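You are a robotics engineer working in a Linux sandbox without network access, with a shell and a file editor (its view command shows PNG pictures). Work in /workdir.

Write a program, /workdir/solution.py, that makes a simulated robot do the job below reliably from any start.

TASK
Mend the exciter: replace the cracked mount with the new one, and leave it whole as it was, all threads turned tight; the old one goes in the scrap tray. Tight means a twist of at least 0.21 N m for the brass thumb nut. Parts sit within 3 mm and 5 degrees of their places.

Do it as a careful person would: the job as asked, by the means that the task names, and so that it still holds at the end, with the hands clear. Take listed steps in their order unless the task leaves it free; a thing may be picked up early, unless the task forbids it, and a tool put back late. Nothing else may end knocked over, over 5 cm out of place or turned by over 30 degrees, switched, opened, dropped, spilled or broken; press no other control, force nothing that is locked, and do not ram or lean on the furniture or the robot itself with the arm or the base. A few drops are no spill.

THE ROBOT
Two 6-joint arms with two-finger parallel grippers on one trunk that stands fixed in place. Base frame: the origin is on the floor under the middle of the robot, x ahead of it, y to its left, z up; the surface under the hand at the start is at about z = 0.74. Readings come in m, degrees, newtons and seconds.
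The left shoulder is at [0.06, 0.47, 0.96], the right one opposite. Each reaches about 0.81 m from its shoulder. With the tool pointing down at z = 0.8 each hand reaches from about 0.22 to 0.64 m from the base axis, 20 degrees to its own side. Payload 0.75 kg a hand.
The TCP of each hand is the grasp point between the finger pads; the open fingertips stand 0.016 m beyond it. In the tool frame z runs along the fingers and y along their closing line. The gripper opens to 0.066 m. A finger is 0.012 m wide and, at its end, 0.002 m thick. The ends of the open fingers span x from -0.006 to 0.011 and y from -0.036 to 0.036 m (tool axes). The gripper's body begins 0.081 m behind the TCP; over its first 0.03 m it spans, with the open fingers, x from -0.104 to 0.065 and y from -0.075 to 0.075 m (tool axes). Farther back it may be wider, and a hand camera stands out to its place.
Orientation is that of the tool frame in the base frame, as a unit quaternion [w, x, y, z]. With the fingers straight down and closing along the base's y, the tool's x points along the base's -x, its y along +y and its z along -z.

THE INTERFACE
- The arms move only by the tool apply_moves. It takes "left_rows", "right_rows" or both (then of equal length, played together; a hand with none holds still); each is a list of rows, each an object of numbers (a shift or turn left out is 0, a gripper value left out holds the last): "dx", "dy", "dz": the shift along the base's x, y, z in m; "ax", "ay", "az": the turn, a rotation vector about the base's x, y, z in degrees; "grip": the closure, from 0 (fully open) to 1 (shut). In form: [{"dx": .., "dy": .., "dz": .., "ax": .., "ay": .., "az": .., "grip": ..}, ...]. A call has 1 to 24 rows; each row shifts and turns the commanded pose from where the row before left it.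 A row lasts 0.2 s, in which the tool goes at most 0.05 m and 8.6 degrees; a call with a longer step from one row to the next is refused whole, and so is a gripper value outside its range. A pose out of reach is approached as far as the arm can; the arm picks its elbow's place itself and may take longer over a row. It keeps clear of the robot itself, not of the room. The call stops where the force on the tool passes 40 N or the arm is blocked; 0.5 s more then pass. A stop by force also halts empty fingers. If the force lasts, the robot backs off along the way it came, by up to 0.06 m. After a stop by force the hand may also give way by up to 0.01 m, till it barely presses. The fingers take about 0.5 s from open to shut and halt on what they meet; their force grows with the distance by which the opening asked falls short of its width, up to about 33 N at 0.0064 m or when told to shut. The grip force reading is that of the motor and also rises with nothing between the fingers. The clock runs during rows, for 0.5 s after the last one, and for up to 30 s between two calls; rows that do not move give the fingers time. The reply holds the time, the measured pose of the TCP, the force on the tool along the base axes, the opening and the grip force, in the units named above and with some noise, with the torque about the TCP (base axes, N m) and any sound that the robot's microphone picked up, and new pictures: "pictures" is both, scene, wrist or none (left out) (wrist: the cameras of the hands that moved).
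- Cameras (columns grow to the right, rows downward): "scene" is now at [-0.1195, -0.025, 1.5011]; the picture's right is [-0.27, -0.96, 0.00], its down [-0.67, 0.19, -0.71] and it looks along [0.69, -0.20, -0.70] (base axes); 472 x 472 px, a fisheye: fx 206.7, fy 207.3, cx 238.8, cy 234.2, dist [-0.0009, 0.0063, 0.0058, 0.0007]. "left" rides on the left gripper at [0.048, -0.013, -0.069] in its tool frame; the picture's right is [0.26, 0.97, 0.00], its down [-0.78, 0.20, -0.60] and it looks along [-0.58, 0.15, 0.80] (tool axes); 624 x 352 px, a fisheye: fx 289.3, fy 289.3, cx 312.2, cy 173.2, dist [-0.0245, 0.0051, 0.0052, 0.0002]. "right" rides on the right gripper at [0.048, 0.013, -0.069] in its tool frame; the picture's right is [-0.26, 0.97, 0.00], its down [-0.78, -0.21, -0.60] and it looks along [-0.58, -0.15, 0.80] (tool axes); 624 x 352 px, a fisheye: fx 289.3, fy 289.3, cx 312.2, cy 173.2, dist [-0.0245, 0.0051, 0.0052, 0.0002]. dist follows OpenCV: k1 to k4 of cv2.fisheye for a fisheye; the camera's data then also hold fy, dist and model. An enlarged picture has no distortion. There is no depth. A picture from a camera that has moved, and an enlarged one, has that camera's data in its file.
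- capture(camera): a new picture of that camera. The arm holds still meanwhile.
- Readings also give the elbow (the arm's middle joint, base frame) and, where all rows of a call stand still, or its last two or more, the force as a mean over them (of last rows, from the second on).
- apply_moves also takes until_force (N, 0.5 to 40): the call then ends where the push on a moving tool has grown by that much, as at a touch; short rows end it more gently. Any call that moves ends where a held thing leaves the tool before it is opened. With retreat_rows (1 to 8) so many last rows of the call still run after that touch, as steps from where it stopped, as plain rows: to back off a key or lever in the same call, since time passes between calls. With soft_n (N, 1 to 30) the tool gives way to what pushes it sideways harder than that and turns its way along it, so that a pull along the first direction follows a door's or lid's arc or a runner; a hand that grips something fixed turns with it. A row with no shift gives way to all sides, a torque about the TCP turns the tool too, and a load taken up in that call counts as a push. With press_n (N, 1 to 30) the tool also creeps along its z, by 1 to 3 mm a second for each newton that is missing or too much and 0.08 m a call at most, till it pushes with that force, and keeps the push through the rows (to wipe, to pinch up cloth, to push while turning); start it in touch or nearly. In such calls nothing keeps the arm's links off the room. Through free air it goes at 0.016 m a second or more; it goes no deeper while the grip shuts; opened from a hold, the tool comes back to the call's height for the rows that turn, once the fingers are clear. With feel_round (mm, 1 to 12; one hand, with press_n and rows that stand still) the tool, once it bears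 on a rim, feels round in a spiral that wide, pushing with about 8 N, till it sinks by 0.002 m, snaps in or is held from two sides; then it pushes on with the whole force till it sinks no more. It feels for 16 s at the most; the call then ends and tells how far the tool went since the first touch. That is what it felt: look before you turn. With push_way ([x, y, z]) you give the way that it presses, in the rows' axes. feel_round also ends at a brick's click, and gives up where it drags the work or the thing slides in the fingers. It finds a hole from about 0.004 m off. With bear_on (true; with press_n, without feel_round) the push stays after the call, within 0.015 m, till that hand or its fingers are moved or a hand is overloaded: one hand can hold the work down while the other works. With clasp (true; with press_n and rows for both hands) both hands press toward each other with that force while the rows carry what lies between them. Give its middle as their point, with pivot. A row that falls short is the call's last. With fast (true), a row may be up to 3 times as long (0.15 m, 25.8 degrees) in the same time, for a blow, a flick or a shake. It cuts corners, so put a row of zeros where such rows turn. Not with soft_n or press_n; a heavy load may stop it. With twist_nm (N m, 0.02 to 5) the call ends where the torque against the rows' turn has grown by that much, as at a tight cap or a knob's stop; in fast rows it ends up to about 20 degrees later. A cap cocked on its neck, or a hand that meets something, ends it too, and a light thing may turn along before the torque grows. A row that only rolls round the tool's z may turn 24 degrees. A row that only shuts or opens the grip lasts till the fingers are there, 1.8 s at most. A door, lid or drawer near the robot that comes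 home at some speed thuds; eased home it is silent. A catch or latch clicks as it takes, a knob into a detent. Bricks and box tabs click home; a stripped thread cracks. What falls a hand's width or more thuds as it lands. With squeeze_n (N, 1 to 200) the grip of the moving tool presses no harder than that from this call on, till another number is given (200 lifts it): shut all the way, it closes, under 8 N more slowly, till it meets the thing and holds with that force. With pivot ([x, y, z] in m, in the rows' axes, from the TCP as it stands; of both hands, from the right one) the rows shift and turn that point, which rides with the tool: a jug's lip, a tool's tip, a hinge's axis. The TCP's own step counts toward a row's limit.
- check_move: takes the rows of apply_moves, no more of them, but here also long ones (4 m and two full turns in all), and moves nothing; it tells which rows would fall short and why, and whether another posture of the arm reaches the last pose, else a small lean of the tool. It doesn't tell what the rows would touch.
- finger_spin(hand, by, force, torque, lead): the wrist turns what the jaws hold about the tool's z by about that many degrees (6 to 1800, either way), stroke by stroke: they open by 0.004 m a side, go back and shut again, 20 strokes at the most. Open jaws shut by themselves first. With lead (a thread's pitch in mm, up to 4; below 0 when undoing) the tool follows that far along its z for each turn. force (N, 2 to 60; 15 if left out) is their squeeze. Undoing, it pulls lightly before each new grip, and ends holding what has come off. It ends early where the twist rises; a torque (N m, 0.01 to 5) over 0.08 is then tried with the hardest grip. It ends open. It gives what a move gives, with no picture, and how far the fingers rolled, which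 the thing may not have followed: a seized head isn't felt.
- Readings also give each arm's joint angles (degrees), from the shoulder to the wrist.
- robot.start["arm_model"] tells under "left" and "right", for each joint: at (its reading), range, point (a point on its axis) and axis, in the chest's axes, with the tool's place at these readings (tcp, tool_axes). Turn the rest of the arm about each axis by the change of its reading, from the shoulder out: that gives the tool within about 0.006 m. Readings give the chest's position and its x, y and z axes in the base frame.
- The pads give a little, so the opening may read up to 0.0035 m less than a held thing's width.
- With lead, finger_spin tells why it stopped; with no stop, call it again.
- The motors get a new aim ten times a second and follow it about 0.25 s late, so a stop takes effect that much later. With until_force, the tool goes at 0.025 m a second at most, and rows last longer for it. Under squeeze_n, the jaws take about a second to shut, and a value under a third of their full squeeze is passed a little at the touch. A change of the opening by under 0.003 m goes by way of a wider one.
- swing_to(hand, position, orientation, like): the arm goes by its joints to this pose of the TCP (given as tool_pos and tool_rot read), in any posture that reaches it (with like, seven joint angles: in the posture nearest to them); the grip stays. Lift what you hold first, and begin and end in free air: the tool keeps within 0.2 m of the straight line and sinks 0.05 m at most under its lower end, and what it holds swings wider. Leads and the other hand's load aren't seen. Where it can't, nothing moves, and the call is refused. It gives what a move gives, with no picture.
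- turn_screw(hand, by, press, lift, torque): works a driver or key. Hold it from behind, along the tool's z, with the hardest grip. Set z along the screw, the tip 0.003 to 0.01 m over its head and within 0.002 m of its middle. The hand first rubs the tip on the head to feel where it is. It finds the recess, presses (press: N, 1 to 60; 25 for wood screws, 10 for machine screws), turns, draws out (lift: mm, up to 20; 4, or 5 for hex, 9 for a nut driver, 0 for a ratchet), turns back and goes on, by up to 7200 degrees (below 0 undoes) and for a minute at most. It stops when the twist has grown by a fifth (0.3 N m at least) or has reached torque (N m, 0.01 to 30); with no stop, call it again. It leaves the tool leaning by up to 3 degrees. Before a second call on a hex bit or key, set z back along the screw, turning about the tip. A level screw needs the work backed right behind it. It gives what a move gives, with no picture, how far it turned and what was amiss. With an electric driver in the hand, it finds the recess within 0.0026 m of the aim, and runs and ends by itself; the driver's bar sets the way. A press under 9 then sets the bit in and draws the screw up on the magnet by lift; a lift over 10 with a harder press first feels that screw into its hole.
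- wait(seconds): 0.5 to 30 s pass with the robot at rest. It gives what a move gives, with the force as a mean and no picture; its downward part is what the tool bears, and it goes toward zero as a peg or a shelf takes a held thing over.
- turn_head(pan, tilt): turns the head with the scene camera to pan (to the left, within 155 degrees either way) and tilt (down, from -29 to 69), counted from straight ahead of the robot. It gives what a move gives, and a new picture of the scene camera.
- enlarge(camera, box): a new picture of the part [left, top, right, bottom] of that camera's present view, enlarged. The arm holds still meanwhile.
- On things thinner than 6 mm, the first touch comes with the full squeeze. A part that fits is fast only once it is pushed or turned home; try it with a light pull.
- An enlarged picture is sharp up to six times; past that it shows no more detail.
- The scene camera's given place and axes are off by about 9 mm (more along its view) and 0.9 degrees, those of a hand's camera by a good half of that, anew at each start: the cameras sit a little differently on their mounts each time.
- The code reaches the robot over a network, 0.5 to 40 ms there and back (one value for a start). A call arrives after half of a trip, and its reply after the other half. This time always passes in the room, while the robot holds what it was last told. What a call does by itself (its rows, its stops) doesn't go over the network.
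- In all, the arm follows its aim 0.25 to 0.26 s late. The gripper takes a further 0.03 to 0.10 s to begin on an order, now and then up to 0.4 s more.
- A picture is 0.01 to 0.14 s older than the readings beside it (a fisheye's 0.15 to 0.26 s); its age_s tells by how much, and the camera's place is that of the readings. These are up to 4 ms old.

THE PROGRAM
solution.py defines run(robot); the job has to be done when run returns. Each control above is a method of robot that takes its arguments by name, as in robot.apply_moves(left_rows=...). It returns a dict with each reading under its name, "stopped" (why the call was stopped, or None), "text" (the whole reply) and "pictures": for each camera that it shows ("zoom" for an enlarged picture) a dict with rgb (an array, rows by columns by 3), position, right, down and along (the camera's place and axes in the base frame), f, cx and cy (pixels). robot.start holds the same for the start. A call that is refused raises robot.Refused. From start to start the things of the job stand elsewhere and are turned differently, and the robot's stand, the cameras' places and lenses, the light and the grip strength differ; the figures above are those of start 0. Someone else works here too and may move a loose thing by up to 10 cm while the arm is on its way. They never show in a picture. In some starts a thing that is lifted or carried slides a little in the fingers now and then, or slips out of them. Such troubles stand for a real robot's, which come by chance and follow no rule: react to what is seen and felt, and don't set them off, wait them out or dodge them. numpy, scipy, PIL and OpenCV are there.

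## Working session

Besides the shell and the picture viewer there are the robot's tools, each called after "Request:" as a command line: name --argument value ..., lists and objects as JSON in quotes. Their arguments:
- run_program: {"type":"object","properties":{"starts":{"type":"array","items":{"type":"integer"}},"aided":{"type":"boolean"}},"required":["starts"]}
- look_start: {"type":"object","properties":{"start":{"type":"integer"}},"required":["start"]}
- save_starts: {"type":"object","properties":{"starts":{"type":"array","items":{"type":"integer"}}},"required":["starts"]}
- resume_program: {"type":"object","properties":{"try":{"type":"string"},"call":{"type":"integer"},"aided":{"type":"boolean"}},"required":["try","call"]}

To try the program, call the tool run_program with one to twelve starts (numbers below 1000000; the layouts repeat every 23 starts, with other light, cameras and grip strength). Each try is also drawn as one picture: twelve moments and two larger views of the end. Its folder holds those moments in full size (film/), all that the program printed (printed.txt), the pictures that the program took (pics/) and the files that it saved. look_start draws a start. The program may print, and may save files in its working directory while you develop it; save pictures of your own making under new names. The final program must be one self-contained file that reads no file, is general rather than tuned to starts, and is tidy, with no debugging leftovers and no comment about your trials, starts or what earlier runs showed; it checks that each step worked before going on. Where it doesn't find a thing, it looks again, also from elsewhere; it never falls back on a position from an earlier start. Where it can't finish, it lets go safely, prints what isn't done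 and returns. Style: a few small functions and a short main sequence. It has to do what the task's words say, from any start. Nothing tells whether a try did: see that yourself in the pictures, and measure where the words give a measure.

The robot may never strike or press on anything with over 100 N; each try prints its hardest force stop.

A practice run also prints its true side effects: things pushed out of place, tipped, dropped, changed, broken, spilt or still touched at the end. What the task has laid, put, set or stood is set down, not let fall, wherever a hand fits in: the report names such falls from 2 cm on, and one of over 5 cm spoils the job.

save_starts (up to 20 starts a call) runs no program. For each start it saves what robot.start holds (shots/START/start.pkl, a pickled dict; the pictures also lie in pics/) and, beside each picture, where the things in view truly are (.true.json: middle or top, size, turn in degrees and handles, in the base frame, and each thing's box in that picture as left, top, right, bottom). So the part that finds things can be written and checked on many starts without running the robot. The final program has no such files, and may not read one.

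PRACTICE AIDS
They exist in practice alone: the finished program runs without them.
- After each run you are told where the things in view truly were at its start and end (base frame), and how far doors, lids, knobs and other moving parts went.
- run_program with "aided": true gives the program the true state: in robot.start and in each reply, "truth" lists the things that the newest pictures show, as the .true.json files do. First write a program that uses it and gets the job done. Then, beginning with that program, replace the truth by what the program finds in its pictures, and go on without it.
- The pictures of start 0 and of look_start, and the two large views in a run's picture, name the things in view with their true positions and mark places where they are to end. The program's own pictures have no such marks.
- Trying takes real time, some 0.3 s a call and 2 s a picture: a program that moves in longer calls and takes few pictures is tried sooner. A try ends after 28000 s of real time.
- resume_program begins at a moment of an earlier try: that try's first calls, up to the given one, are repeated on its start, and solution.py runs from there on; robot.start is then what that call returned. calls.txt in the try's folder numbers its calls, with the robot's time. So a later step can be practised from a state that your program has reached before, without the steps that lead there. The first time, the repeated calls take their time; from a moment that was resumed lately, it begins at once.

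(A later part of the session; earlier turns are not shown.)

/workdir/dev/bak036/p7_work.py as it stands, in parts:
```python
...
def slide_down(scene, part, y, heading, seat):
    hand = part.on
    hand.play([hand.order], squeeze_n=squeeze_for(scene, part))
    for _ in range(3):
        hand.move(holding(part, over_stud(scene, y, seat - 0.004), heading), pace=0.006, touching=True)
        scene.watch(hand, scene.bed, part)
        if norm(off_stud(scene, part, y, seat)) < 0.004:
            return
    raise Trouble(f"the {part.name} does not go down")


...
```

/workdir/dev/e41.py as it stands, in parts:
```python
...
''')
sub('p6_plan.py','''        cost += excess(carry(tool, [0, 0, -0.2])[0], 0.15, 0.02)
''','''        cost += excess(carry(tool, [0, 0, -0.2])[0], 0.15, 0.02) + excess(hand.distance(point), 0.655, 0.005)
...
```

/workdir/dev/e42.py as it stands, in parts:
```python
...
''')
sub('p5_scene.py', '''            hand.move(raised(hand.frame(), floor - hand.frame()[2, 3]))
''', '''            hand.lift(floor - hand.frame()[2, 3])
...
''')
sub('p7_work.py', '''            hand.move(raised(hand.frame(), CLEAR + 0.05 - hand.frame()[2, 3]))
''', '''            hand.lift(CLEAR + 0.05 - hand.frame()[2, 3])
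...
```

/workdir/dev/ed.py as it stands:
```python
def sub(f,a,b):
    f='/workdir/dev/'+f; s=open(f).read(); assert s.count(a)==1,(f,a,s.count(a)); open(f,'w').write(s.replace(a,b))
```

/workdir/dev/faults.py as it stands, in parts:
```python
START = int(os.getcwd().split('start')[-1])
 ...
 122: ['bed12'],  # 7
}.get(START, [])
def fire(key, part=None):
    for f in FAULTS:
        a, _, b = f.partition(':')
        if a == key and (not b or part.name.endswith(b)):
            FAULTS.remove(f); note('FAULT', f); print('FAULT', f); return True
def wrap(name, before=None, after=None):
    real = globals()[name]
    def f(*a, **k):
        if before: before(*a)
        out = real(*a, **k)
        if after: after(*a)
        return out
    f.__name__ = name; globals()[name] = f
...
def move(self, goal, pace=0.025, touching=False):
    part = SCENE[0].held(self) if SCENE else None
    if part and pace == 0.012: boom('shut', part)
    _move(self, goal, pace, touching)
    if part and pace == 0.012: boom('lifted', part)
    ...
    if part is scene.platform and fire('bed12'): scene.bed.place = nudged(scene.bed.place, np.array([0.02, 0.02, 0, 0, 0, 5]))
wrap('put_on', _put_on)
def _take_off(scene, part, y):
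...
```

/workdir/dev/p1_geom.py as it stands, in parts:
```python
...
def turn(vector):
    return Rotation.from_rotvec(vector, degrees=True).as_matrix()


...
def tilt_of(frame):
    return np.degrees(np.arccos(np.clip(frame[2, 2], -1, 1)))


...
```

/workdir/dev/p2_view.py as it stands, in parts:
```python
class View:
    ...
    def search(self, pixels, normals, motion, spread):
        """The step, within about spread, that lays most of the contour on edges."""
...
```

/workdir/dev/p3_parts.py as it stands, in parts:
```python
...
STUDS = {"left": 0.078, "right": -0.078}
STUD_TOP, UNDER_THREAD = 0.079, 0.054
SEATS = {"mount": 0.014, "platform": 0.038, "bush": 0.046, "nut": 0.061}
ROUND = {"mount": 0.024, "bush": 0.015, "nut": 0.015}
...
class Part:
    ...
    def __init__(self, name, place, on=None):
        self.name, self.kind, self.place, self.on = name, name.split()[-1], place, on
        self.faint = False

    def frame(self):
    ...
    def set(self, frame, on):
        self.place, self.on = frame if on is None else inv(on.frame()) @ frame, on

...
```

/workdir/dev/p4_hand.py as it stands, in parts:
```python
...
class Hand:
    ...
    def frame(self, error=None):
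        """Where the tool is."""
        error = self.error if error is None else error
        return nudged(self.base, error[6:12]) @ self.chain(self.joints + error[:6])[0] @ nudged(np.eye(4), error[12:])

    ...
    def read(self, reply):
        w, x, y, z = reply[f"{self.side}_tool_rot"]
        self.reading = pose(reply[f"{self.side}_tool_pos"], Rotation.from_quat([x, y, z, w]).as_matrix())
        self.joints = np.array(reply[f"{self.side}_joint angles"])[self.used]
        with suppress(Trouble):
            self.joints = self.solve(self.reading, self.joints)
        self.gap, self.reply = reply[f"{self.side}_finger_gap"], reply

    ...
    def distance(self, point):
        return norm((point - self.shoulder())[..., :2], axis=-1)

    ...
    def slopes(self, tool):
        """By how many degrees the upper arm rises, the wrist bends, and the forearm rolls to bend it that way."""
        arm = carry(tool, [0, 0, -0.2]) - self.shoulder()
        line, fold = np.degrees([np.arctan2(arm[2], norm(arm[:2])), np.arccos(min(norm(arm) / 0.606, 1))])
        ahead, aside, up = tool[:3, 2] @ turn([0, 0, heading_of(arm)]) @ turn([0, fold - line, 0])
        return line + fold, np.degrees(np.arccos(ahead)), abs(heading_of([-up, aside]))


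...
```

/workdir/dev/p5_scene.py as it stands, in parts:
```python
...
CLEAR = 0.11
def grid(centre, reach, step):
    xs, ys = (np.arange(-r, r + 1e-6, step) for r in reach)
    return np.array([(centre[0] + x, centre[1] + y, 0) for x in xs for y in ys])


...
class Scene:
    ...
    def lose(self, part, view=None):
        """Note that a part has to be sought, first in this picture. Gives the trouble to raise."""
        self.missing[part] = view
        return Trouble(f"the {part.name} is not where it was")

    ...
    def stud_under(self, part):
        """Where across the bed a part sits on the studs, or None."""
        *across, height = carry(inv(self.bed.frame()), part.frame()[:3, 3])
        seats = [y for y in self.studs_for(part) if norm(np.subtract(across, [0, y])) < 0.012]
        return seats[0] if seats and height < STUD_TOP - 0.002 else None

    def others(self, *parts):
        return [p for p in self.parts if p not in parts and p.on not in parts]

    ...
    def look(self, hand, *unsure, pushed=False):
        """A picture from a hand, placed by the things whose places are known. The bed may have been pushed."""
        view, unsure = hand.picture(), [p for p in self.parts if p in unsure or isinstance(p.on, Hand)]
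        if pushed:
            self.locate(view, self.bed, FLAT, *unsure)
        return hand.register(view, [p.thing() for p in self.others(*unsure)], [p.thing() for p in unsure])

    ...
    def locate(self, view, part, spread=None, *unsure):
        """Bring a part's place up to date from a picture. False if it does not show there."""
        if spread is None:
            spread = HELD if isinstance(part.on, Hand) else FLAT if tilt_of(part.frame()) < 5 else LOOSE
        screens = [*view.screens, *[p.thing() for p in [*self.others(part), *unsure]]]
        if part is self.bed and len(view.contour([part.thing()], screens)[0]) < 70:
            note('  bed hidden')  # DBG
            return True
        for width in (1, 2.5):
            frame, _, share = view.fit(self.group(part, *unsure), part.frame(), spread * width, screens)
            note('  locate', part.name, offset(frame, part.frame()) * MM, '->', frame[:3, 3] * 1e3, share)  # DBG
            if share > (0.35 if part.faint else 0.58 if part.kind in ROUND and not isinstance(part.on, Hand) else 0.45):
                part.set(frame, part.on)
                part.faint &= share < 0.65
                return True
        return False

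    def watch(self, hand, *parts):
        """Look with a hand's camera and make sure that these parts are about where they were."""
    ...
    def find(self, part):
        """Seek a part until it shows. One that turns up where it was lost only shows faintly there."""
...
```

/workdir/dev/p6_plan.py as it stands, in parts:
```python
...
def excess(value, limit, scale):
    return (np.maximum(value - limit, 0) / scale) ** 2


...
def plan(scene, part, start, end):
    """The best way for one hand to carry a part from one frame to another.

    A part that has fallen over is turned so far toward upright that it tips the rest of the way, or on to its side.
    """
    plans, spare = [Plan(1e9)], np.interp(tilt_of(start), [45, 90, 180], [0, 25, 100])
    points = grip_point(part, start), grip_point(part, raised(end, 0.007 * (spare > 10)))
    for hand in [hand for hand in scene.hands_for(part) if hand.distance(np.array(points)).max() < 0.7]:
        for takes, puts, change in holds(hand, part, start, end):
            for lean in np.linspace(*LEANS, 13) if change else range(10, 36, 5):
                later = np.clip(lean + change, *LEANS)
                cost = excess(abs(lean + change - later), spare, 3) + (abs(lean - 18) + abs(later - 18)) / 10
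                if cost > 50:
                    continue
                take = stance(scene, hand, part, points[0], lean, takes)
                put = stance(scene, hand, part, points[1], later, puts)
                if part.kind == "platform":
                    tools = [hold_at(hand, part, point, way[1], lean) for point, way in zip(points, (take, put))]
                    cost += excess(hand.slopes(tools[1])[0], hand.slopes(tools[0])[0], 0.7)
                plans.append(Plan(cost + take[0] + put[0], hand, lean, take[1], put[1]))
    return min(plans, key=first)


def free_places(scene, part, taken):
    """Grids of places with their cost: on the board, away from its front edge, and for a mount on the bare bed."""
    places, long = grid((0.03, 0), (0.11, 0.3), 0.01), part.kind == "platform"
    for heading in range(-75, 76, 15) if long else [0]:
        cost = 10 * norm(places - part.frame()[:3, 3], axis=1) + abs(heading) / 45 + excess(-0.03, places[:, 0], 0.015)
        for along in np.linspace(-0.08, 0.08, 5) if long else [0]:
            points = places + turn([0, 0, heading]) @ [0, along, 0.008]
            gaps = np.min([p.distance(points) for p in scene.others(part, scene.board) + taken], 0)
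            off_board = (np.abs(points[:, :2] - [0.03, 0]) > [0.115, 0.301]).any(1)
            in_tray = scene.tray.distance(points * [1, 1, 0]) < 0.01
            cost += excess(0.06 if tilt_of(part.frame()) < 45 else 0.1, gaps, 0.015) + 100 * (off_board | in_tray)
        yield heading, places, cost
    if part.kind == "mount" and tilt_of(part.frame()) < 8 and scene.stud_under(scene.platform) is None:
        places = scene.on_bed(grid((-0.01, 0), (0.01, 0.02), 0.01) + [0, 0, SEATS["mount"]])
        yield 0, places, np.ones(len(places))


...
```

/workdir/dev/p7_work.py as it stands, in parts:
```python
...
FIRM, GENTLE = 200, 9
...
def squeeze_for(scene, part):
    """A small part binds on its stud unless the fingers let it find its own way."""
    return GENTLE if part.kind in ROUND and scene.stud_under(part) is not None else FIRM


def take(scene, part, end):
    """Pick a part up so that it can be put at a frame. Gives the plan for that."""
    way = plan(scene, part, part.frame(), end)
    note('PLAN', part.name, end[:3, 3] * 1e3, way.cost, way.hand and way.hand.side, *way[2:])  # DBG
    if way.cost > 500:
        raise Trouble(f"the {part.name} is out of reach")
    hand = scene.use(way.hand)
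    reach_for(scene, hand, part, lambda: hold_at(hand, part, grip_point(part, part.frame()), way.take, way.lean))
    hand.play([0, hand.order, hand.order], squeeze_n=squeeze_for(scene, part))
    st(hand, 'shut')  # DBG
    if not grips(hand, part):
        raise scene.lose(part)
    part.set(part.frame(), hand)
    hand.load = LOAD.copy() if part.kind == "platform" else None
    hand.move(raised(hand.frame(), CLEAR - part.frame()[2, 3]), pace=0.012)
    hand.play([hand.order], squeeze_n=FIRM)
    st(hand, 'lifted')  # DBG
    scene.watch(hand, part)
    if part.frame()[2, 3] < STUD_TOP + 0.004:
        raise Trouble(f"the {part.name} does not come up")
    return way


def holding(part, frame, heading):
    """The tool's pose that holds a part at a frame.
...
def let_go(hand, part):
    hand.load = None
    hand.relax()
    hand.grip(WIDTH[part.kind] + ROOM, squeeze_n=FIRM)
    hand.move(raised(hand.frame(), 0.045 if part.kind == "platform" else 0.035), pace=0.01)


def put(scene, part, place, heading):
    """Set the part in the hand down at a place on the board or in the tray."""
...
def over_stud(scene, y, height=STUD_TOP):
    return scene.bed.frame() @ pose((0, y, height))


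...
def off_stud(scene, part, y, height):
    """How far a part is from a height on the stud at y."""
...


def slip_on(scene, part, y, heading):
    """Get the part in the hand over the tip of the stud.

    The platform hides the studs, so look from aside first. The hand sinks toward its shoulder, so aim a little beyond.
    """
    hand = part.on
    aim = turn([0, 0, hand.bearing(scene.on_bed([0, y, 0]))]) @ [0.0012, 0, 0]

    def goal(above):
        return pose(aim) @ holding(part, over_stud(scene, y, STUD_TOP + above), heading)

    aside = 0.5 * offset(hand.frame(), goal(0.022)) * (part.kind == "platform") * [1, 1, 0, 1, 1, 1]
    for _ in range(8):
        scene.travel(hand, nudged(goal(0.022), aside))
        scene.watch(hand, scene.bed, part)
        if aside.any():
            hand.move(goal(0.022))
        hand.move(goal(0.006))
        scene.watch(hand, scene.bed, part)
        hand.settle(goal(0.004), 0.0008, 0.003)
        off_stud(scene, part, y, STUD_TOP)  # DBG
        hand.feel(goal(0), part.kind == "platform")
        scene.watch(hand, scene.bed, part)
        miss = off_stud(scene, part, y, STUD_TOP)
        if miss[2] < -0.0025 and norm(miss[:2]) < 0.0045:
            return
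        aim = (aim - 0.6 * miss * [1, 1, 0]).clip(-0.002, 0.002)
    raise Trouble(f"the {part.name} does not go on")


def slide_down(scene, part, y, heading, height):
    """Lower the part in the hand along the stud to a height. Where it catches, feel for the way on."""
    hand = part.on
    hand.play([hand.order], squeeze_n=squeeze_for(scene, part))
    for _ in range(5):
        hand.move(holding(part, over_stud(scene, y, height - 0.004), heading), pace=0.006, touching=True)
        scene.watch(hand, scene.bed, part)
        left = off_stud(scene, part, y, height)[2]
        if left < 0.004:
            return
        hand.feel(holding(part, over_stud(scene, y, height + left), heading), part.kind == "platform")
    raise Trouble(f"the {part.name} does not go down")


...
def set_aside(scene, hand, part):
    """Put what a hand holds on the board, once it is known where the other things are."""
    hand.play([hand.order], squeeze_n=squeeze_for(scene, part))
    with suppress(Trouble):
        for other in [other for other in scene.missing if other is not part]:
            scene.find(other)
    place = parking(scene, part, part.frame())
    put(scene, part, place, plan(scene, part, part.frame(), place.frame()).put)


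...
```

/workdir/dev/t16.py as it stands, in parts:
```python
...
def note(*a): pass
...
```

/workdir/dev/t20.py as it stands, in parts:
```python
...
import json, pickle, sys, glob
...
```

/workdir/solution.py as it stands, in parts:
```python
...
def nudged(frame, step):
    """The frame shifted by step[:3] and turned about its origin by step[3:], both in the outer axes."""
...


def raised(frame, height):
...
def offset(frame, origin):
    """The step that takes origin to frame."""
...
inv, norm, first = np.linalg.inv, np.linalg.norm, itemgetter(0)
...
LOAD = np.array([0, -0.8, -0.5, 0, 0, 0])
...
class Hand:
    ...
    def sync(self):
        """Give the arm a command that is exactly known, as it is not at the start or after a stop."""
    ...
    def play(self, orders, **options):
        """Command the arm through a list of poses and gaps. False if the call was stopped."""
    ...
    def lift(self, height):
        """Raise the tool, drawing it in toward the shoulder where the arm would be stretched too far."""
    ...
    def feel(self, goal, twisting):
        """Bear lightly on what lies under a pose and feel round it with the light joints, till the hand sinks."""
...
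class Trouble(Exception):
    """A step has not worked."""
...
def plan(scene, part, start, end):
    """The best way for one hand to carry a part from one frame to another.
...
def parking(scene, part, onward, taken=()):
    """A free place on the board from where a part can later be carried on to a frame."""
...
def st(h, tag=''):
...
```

```bash
cd /workdir/dev; cat > e43.py <<'EOF'
from ed import sub
sub('p6_plan.py', '''    places, long = grid((0.03, 0), (0.11, 0.3), 0.01), part.kind == "platform"
''', '''    places, long = grid((0.03, 0), (0.11, 0.3), 0.01), part.kind == "platform"
    outline = [(x, y, 0) for x in (-0.026, 0.026) for y in np.linspace(-0.1, 0.1, 6)] if long else [(0, 0, 0)]
    room, obstacles = 0.035 if tilt_of(part.frame()) < 45 else 0.08, scene.others(part, scene.board) + taken
''')
sub('p6_plan.py', '''        for along in np.linspace(-0.08, 0.08, 5) if long else [0]:
            points = places + turn([0, 0, heading]) @ [0, along, 0.008]
            gaps = np.min([p.distance(points) for p in scene.others(part, scene.board) + taken], 0)
            off_board = (np.abs(points[:, :2] - [0.03, 0]) > [0.115, 0.301]).any(1)
            in_tray = scene.tray.distance(points * [1, 1, 0]) < 0.01
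            cost += excess(0.06 if tilt_of(part.frame()) < 45 else 0.1, gaps, 0.015) + 100 * (off_board | in_tray)
''', '''        for corner in outline:
            points = places + turn([0, 0, heading]) @ corner
            gaps = np.min([p.distance(points + [0, 0, 0.008]) for p in obstacles], 0) - (0 if long else 0.025)
            barred = (gaps < 0.008) | (scene.board.distance(points) > 0.012) | (scene.tray.distance(points) < 0.008)
            cost += excess(room, gaps, 0.02 if long else 0.015) + 100 * barred
''')
sub('p6_plan.py', '''                    cost += excess(hand.slopes(tools[1])[0], hand.slopes(tools[0])[0], 0.7)
''', '''                    rise = hand.slopes(tools[1])[0] - hand.slopes(tools[0])[0]
                    cost += excess(rise, -1, 0.8) if end[2, 3] > SEATS["platform"] else excess(rise, 0, 1.6)
''')
sub('p6_plan.py', "+ 0.022\n", "+ 0.035\n")
EOF
python e43.py; (python t20.py . 0 1 2 3 5 6 7 8 > a.txt & python t20.py . 9 10 12 14 15 16 17 18 > b.txt; wait); cat a.txt b.txt
```

```text
 0 [0.495, -0.085] | 90,-230 -15 | c 3 r20 ex+0.5 s504,474 | c 9 r10 ex+0.8 s490,533 gap 17
 1 [0.494, 0.021] | 60,180 75 | c 8 l25 ex+3.6 s535,493 | c 3 l30 ex-0.5 s477,530 gap 32
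 2 [0.493, -0.011] | 110,-210 -15 | c 5 r30 ex+1.5 s528,496 | c12 r25 ex+0.8 s505,544 gap 34
 3 [0.495, 0.015] | 80,180 60 | c10 l25 ex+4.1 s539,495 | c 3 l30 ex-1.0 s478,533 gap 34
 5 [0.49, 0.025] | 80,180 60 | c 6 l25 ex+3.1 s529,488 | c 4 l30 ex-0.1 s471,523 gap 34
 6 [0.493, 0.014] | 80,180 60 | c10 l25 ex+4.1 s538,494 | c 3 l30 ex-1.0 s477,532 gap 34
 7 [0.493, -0.077] | 80,-240 0 | c 4 r20 ex+0.8 s507,477 | c 6 r10 ex-1.4 s482,537 gap 25
 8 [0.492, 0.024] | 80,180 60 | c 7 l25 ex+3.5 s530,487 | c 4 l30 ex-0.4 s470,524 gap 25
 9 [0.499, -0.079] | 80,-240 0 | c 5 r25 ex+0.4 s499,469 | c 4 r15 ex-0.7 s474,528 gap 25
10 [0.549, 0.152] | 40,170 75 | c 2 l15 ex-0.0 s520,496 | c 6 l30 ex+0.3 s443,501 gap 22
12 [0.553, 0.139] | 40,180 75 | c 2 l15 ex+0.6 s530,505 | c 4 l30 ex-0.7 s452,513 gap 20
14 [0.49, -0.072] | 80,-240 0 | c 5 r25 ex+0.3 s497,467 | c 4 r15 ex-0.6 s472,526 gap 25
15 [0.494, -0.011] | 100,-210 -15 | c 5 r30 ex+1.7 s531,498 | c13 r25 ex+0.5 s506,546 gap 24
16 [0.491, 0.032] | 70,180 60 | c 7 l20 ex+3.3 s537,497 | c 2 l25 ex-0.5 s479,531 gap 32
17 [0.495, 0.023] | 80,180 60 | c 8 l25 ex+3.9 s533,488 | c 3 l30 ex-0.7 s471,526 gap 31
18 [0.492, 0.024] | 80,180 60 | c 7 l25 ex+3.5 s530,487 | c 4 l30 ex-0.4 s470,525 gap 34
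```

```bash
cd /workdir/runs; python - <<'EOF'
import glob,re
for f in sorted(glob.glob('039_*/notes.txt')+glob.glob('041_*/notes.txt')):
    t=open(f).read()
    m=re.search(r'take off the platform\n(.*?)\nSTEP',t,re.S)
    if not m: continue
    b=m[1]
    print(f[:13], int(f.split('start')[1].split('/')[0])%23, re.findall(r'PLAN platform (.*)',b)[-1], '|', re.findall(r'  part (.*)',b), re.findall(r'locate platform (\[.*?\])',b)[-1])
EOF
```

```text
039_start115/ 0 [90.0 -220.0 0.0] 4.11 right 20 89.72 90.00 | ['[1.0 0.7 0.8] 0.35'] [0.2 -0.0 -0.1 -0.0 0.0 0.1]
039_start116/ 1 [80.0 170.0 0.0] 0.58 left 20 -31.42 -45.00 | ['[-0.1 0.5 0.7] 5.66', '[2.8 -1.2 0.6] 0.50'] [0.1 -0.6 -0.1 -0.0 -0.0 -0.0]
039_start119/ 4 [100.0 170.0 0.0] 7.23 left 25 -90.59 -60.00 | ['[-1.3 0.8 2.6] 5.79'] [1.6 -2.1 -0.1 -0.0 -0.0 -1.2]
039_start120/ 5 [100.0 220.0 0.0] 9.01 left 25 -81.59 -60.00 | ['[2.4 -2.0 1.4] 0.20'] [0.9 -0.9 0.1 0.0 -0.0 -0.3]
039_start122/ 7 [100.0 -220.0 0.0] 3.12 right 20 90.11 75.00 | ['[4.2 0.6 1.1] 2.18'] [-0.2 -0.1 -0.1 -0.0 0.0 -0.1]
039_start130/ 15 [100.0 -170.0 0.0] 8.37 right 30 89.74 60.00 | ['[0.9 -0.1 2.4] 4.31'] [1.7 2.1 0.0 -0.0 0.0 0.5]
039_start144/ 6 [100.0 160.0 0.0] 4.26 left 25 -90.04 -60.00 | ['[1.6 -0.2 0.9] 1.95'] [0.9 -1.2 0.1 -0.0 -0.0 -0.4]
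039_start146/ 8 [100.0 170.0 0.0] 8.63 left 25 -91.53 -60.00 | ['[1.1 -0.9 0.4] 1.84'] [1.1 -1.8 -0.2 0.0 -0.0 -0.3]
039_start155/ 17 [100.0 150.0 0.0] 4.80 left 25 -91.01 -60.00 | ['[0.7 -2.5 0.3] 0.84'] [0.1 -0.8 -0.1 -0.0 0.0 -0.2]
039_start186/ 2 [100.0 -160.0 0.0] 4.30 right 30 88.75 75.00 | ['[4.7 2.3 1.0] 2.35'] [0.0 1.0 -0.3 -0.0 0.0 -0.0]
039_start94/n 2 [100.0 -150.0 0.0] 3.98 right 25 88.77 60.00 | ['[1.9 -0.3 0.5] 3.36'] [1.5 1.3 -0.1 0.0 -0.0 0.3]
041_start120/ 5 [100.0 220.0 0.0] 3.83 left 20 -90.35 -90.00 | ['[1.4 -1.5 1.2] 2.71'] [1.0 -0.1 -0.3 -0.0 -0.0 -0.3]
041_start122/ 7 [100.0 -220.0 0.0] 3.10 right 20 89.92 75.00 | ['[1.9 2.1 0.1] 0.33'] [0.3 0.4 -0.1 -0.0 0.0 0.1]
041_start127/ 12 [60.0 190.0 0.0] 2.02 left 20 -90.24 -15.00 | ['[4.5 -1.9 0.5] 2.91'] [-1.8 0.4 0.0 -0.0 -0.0 0.6]
041_start163/ 2 [100.0 -160.0 0.0] 8.74 right 30 89.10 60.00 | ['[1.3 1.1 1.3] 2.93'] [1.1 1.0 -0.3 -0.0 0.0 0.6]
041_start164/ 3 [100.0 170.0 0.0] 9.69 left 30 -90.54 -60.00 | ['[1.2 -1.7 1.9] 3.30'] [1.5 -1.6 -0.1 -0.0 -0.0 -0.7]
041_start170/ 9 [90.0 -220.0 0.0] 3.99 right 20 89.49 90.00 | ['[4.8 0.6 1.5] 2.81'] [-1.1 1.2 -0.2 -0.0 -0.0 0.0]
041_start171/ 10 [60.0 190.0 0.0] 2.17 left 20 -90.88 -15.00 | ['[3.5 -3.0 -0.4] 2.31'] [-0.5 0.4 -0.3 -0.0 -0.0 0.3]
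041_start173/ 12 [50.0 180.0 0.0] 2.06 left 20 -90.42 -15.00 | ['[2.7 -2.6 0.1] 0.62'] [-0.4 0.3 -0.0 -0.0 -0.0 0.2]
041_start174/ 13 [100.0 160.0 0.0] 10.60 left 30 -90.91 -60.00 | ['[1.6 -1.3 1.1] 2.44'] [1.5 -1.5 -0.1 -0.0 0.0 -0.3]
041_start175/ 14 [100.0 -220.0 0.0] 3.83 right 20 89.99 90.00 | ['[3.6 0.7 0.8] 0.56'] [1.3 0.1 -0.5 -0.0 -0.0 0.0]
041_start179/ 18 [100.0 170.0 0.0] 7.01 left 25 -90.66 -60.00 | ['[1.7 -1.5 1.3] 2.08'] [1.1 -1.5 -0.1 -0.0 -0.0 -0.2]
041_start180/ 19 [100.0 170.0 0.0] 16.00 left 30 -90.38 -60.00 | ['[0.4 -1.0 1.7] 3.97'] [1.8 -2.2 0.1 -0.0 -0.0 -0.6]
```

```bash
cd /workdir/runs; python - <<'EOF'
import glob,re,collections
C=collections.Counter()
for f in sorted(glob.glob('03[789]_*/notes.txt')+glob.glob('041_*/notes.txt')):
    t=open(f).read()
    for m in re.finditer(r'STEP \d+ (?:put on|screw on) the (?:\w+ )?(\w+)\n(.*?)(?=\nSTEP|\Z)',t,re.S):
        if m[1]=='platform': continue
        for b in m[2].split('PLAN')[1:]:
            z=[float(x.split()[2]) for x in re.findall(r'WHERE \[(.*?)\]',b)]
            k=next((i for i in range(1,len(z),2) if z[i]<-2.5),None)
            if k is None: continue
            C[m[1],'slip tries',(k+1)//2]+=1; C[m[1],'slides',len(z)-k-1]+=1
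for k in sorted(C): print(k,C[k])
EOF
```

```text
('bush', 'slides', 0) 1
('bush', 'slides', 1) 83
('bush', 'slip tries', 1) 82
('bush', 'slip tries', 2) 2
('mount', 'slides', 0) 1
('mount', 'slides', 1) 43
('mount', 'slides', 2) 1
('mount', 'slip tries', 1) 38
('mount', 'slip tries', 2) 7
('nut', 'slides', 0) 1
('nut', 'slides', 1) 82
('nut', 'slip tries', 1) 83
```

```bash
cd /workdir/dev; cat > e44.py <<'EOF'
from ed import sub
sub('p3_parts.py', "        self.faint = False\n", "        self.faint, self.gripped = False, None\n")
sub('p5_scene.py', '''            if share > (0.35 if part.faint else 0.58 if part.kind in ROUND and not isinstance(part.on, Hand) else 0.45):
''', '''            if share > (0.35 if part.faint else 0.45 if part is self.bed or isinstance(part.on, Hand) else 0.57):
''')
sub('p7_work.py', '''    part.set(part.frame(), hand)
    hand.load = LOAD.copy() if part.kind == "platform" else None
''', '''    part.set(part.frame(), hand)
    part.gripped, hand.load = part.place, LOAD.copy() if part.kind == "platform" else None
''')
sub('p7_work.py', '''    """Get the part in the hand over the tip of the stud.

    The platform hides the studs, so look from aside first. The hand sinks toward its shoulder, so aim a little beyond.
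    """
    hand = part.on
''', '''    """Get the part in the hand over the tip of the stud; the platform's ends go on one after the other.

    The platform hides the studs, so look from aside first. The hand sinks toward its shoulder, so aim a little beyond.
    """
    hand, long = part.on, part.kind == "platform"
''')
sub('p7_work.py', '''goal(0.022)) * (part.kind == "platform") * [1, 1, 0, 1, 1, 1]''', '''goal(0.022)) * long * [1, 1, 0, 1, 1, 1]''')
sub('p7_work.py', '''        hand.feel(goal(0), part.kind == "platform")
        scene.watch(hand, scene.bed, part)
        miss = off_stud(scene, part, y, STUD_TOP)
        if miss[2] < -0.0025 and norm(miss[:2]) < 0.0045:
''', '''        for depth in (0, 0.005) if long else (0,):
            hand.feel(goal(-depth), long)
        scene.watch(hand, scene.bed, part)
        miss = off_stud(scene, part, y, STUD_TOP)
        highest = miss[2] + long * abs(part.frame()[2, 1] * STUDS["left"])
        if highest < -0.0025 and norm(miss[:2]) < 0.0045:
''')
sub('p7_work.py', '''    for _ in range(5):
        hand.move(holding(part, over_stud(scene, y, height - 0.004)''', '''    for _ in range(3):
        hand.move(holding(part, over_stud(scene, y, height - 0.004)''')
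sub('p7_work.py', '''    """Put what a hand holds on the board, once it is known where the other things are."""
    hand.play([hand.order], squeeze_n=squeeze_for(scene, part))
    with suppress(Trouble):
        for other in [other for other in scene.missing if other is not part]:
            scene.find(other)
    place = parking(scene, part, part.frame())
    put(scene, part, place, plan(scene, part, part.frame(), place.frame()).put)
''', '''    """Set a part on the board the way it was gripped, as it may have twisted in the fingers, and have it sought."""
    hand.play([hand.order], squeeze_n=squeeze_for(scene, part))
    hand.lift(CLEAR + 0.02 - part.frame()[2, 3])
    if scene.stud_under(part) is not None:
        raise Trouble(f"the {part.name} does not come up")
    hand.play([hand.order], squeeze_n=FIRM)
    hand.sync()
    with suppress(Trouble):
        for other in [other for other in scene.missing if other is not part]:
            scene.find(other)
    part.place = part.gripped
    place = parking(scene, part, over_stud(scene, 0)).frame()
    goal = holding(part, place, plan(scene, part, part.frame(), place).put)
    hand.move(raised(goal, CLEAR + 0.02))
    hand.move(raised(goal, 0.02))
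    hand.move(raised(goal, -0.004), pace=0.006, touching=True)
    st(hand, 'aside'); note('  part', offset(part.frame(), place)[:3] * 1e3, tilt_of(part.frame()))  # DBG
    part.set(place, None)
    let_go(hand, part)
    scene.lose(part, scene.look(hand, part))
''')
sub('faults.py', "}.get(START, [])", """ 207: ['slip_on:platform', 'slide:bush', 'slip_on:nut'],
 208: ['lifted:platform', 'lifted:left mount', 'slip_on:mount'],
 217: ['slip_on:platform', 'lifted:bush'],
 222: ['believe:platform'],
 224: ['yaw'],
}.get(START, [])""")
sub('faults.py', "wrap('put_on', _put_on)", """    if part is scene.platform and fire('yaw'): scene.bed.place = nudged(scene.bed.place, np.array([-0.003, 0, 0, 0, 0, 2.2]))
wrap('put_on', _put_on)""")
EOF
python e44.py; ./build.sh - 99 faults.py; cp ../solution.py build042.txt; awk 'length>120 && !/# DBG$/ {print FILENAME": "FNR}' p[0-9]_*.py; (python t16.py 0 1 2 > a.txt & python t16.py 3 10 15 > b.txt; wait); cat a.txt b.txt; cd bak039; cp ../t16.py .; (python t16.py 0 1 2 > ../a.txt & python t16.py 3 10 15 > ../b.txt; wait); cat ../a.txt ../b.txt
```

```text
 0 [0.495, -0.085] -90 |0,-150 8r15 |50,-150 10r15 |0,180 9l25 |50,240 13l25 |P 90,-230 3r20 s504,474/9r10 s490,533 |M 2r25 |M 2l25
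 1 [0.494, 0.021] -92 |80,-200 6r15 |100,-270 9r15 |50,270 6l15 |-20,290 9l10 |P 60,180 8l25 s535,493/3l30 s477,530 |M -20,-20^ 0l20 3r20 |M 1l15
 2 [0.493, -0.011] -91 |0,-150 7r15 |50,-150 10r10 |0,180 6l15 |70,200 9l15 |P 110,-210 5r30 s528,496/12r25 s505,544 |M -20,10^ 1l20 0r20 |M 0l20
 3 [0.495, 0.015] -90 |80,-210 6r15 |100,-280 9r15 |-30,160 6l15 |110,260 9l10 |P 80,180 10l25 s539,495/3l30 s478,533 |M -20,-10^ 0l20 2r25 |M 1l15
10 [0.549, 0.152] -89 |70,250 8l25 |0,270 12l20 |110,300 6l15 |50,300 9l10 |P 40,170 2l15 s520,496/6l30 s443,501 |M -50,-150 3l25 7r30 |M 0l15
15 [0.494, -0.011] -89 |0,-150 8r10 |50,-150 10r10 |60,270 6l15 |130,300 9l15 |P 70,180 13l35 s534,483/5l35 s483,538 |M -20,10^ 1l20 0r20 |M 0l15
 0 [0.495, -0.085] -90 |0,-150 8r15 |90,-80 11r15 |0,180 9l25 |50,240 13l25 |P 90,-220 4r20 s504,490/12r10 s497,533 |M 2r25 |M 2l25
 1 [0.494, 0.021] -92 |80,-200 6r15 |100,-270 9r15 |50,260 6l15 |-20,280 9l10 |P 60,170 16l20 s546,516/3l30 s482,530 |M -20,-20^ 0l20 3r20 |M 1l15
 2 [0.493, -0.011] -91 |120,-280 6r15 |0,-150 10r10 |0,180 6l15 |70,200 9l15 |P 100,-150 5r30 s528,501/18r30 s501,533 |M -20,10^ 1l20 0r20 |M 0l20
 3 [0.495, 0.015] -90 |80,-210 6r15 |100,-280 9r15 |-10,180 6l15 |-10,290 9l10 |P 100,170 9l30 s528,495/10l30 s495,533 |M -20,-10^ 0l20 2r25 |M 1l15
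10 [0.549, 0.152] -89 |80,260 8l25 |10,280 12l20 |120,300 6l15 |-30,300 9l10 |P 50,180 2l15 s520,502/6l30 s449,501 |M -50,-150 3l25 7r30 |M 0l15
15 [0.494, -0.011] -89 |120,-300 6r15 |0,-150 10r10 |0,180 6l15 |70,180 9l15 |P 100,-170 8r30 s531,500/12r30 s500,535 |M -20,10^ 1l20 0r20 |M 0l15
```

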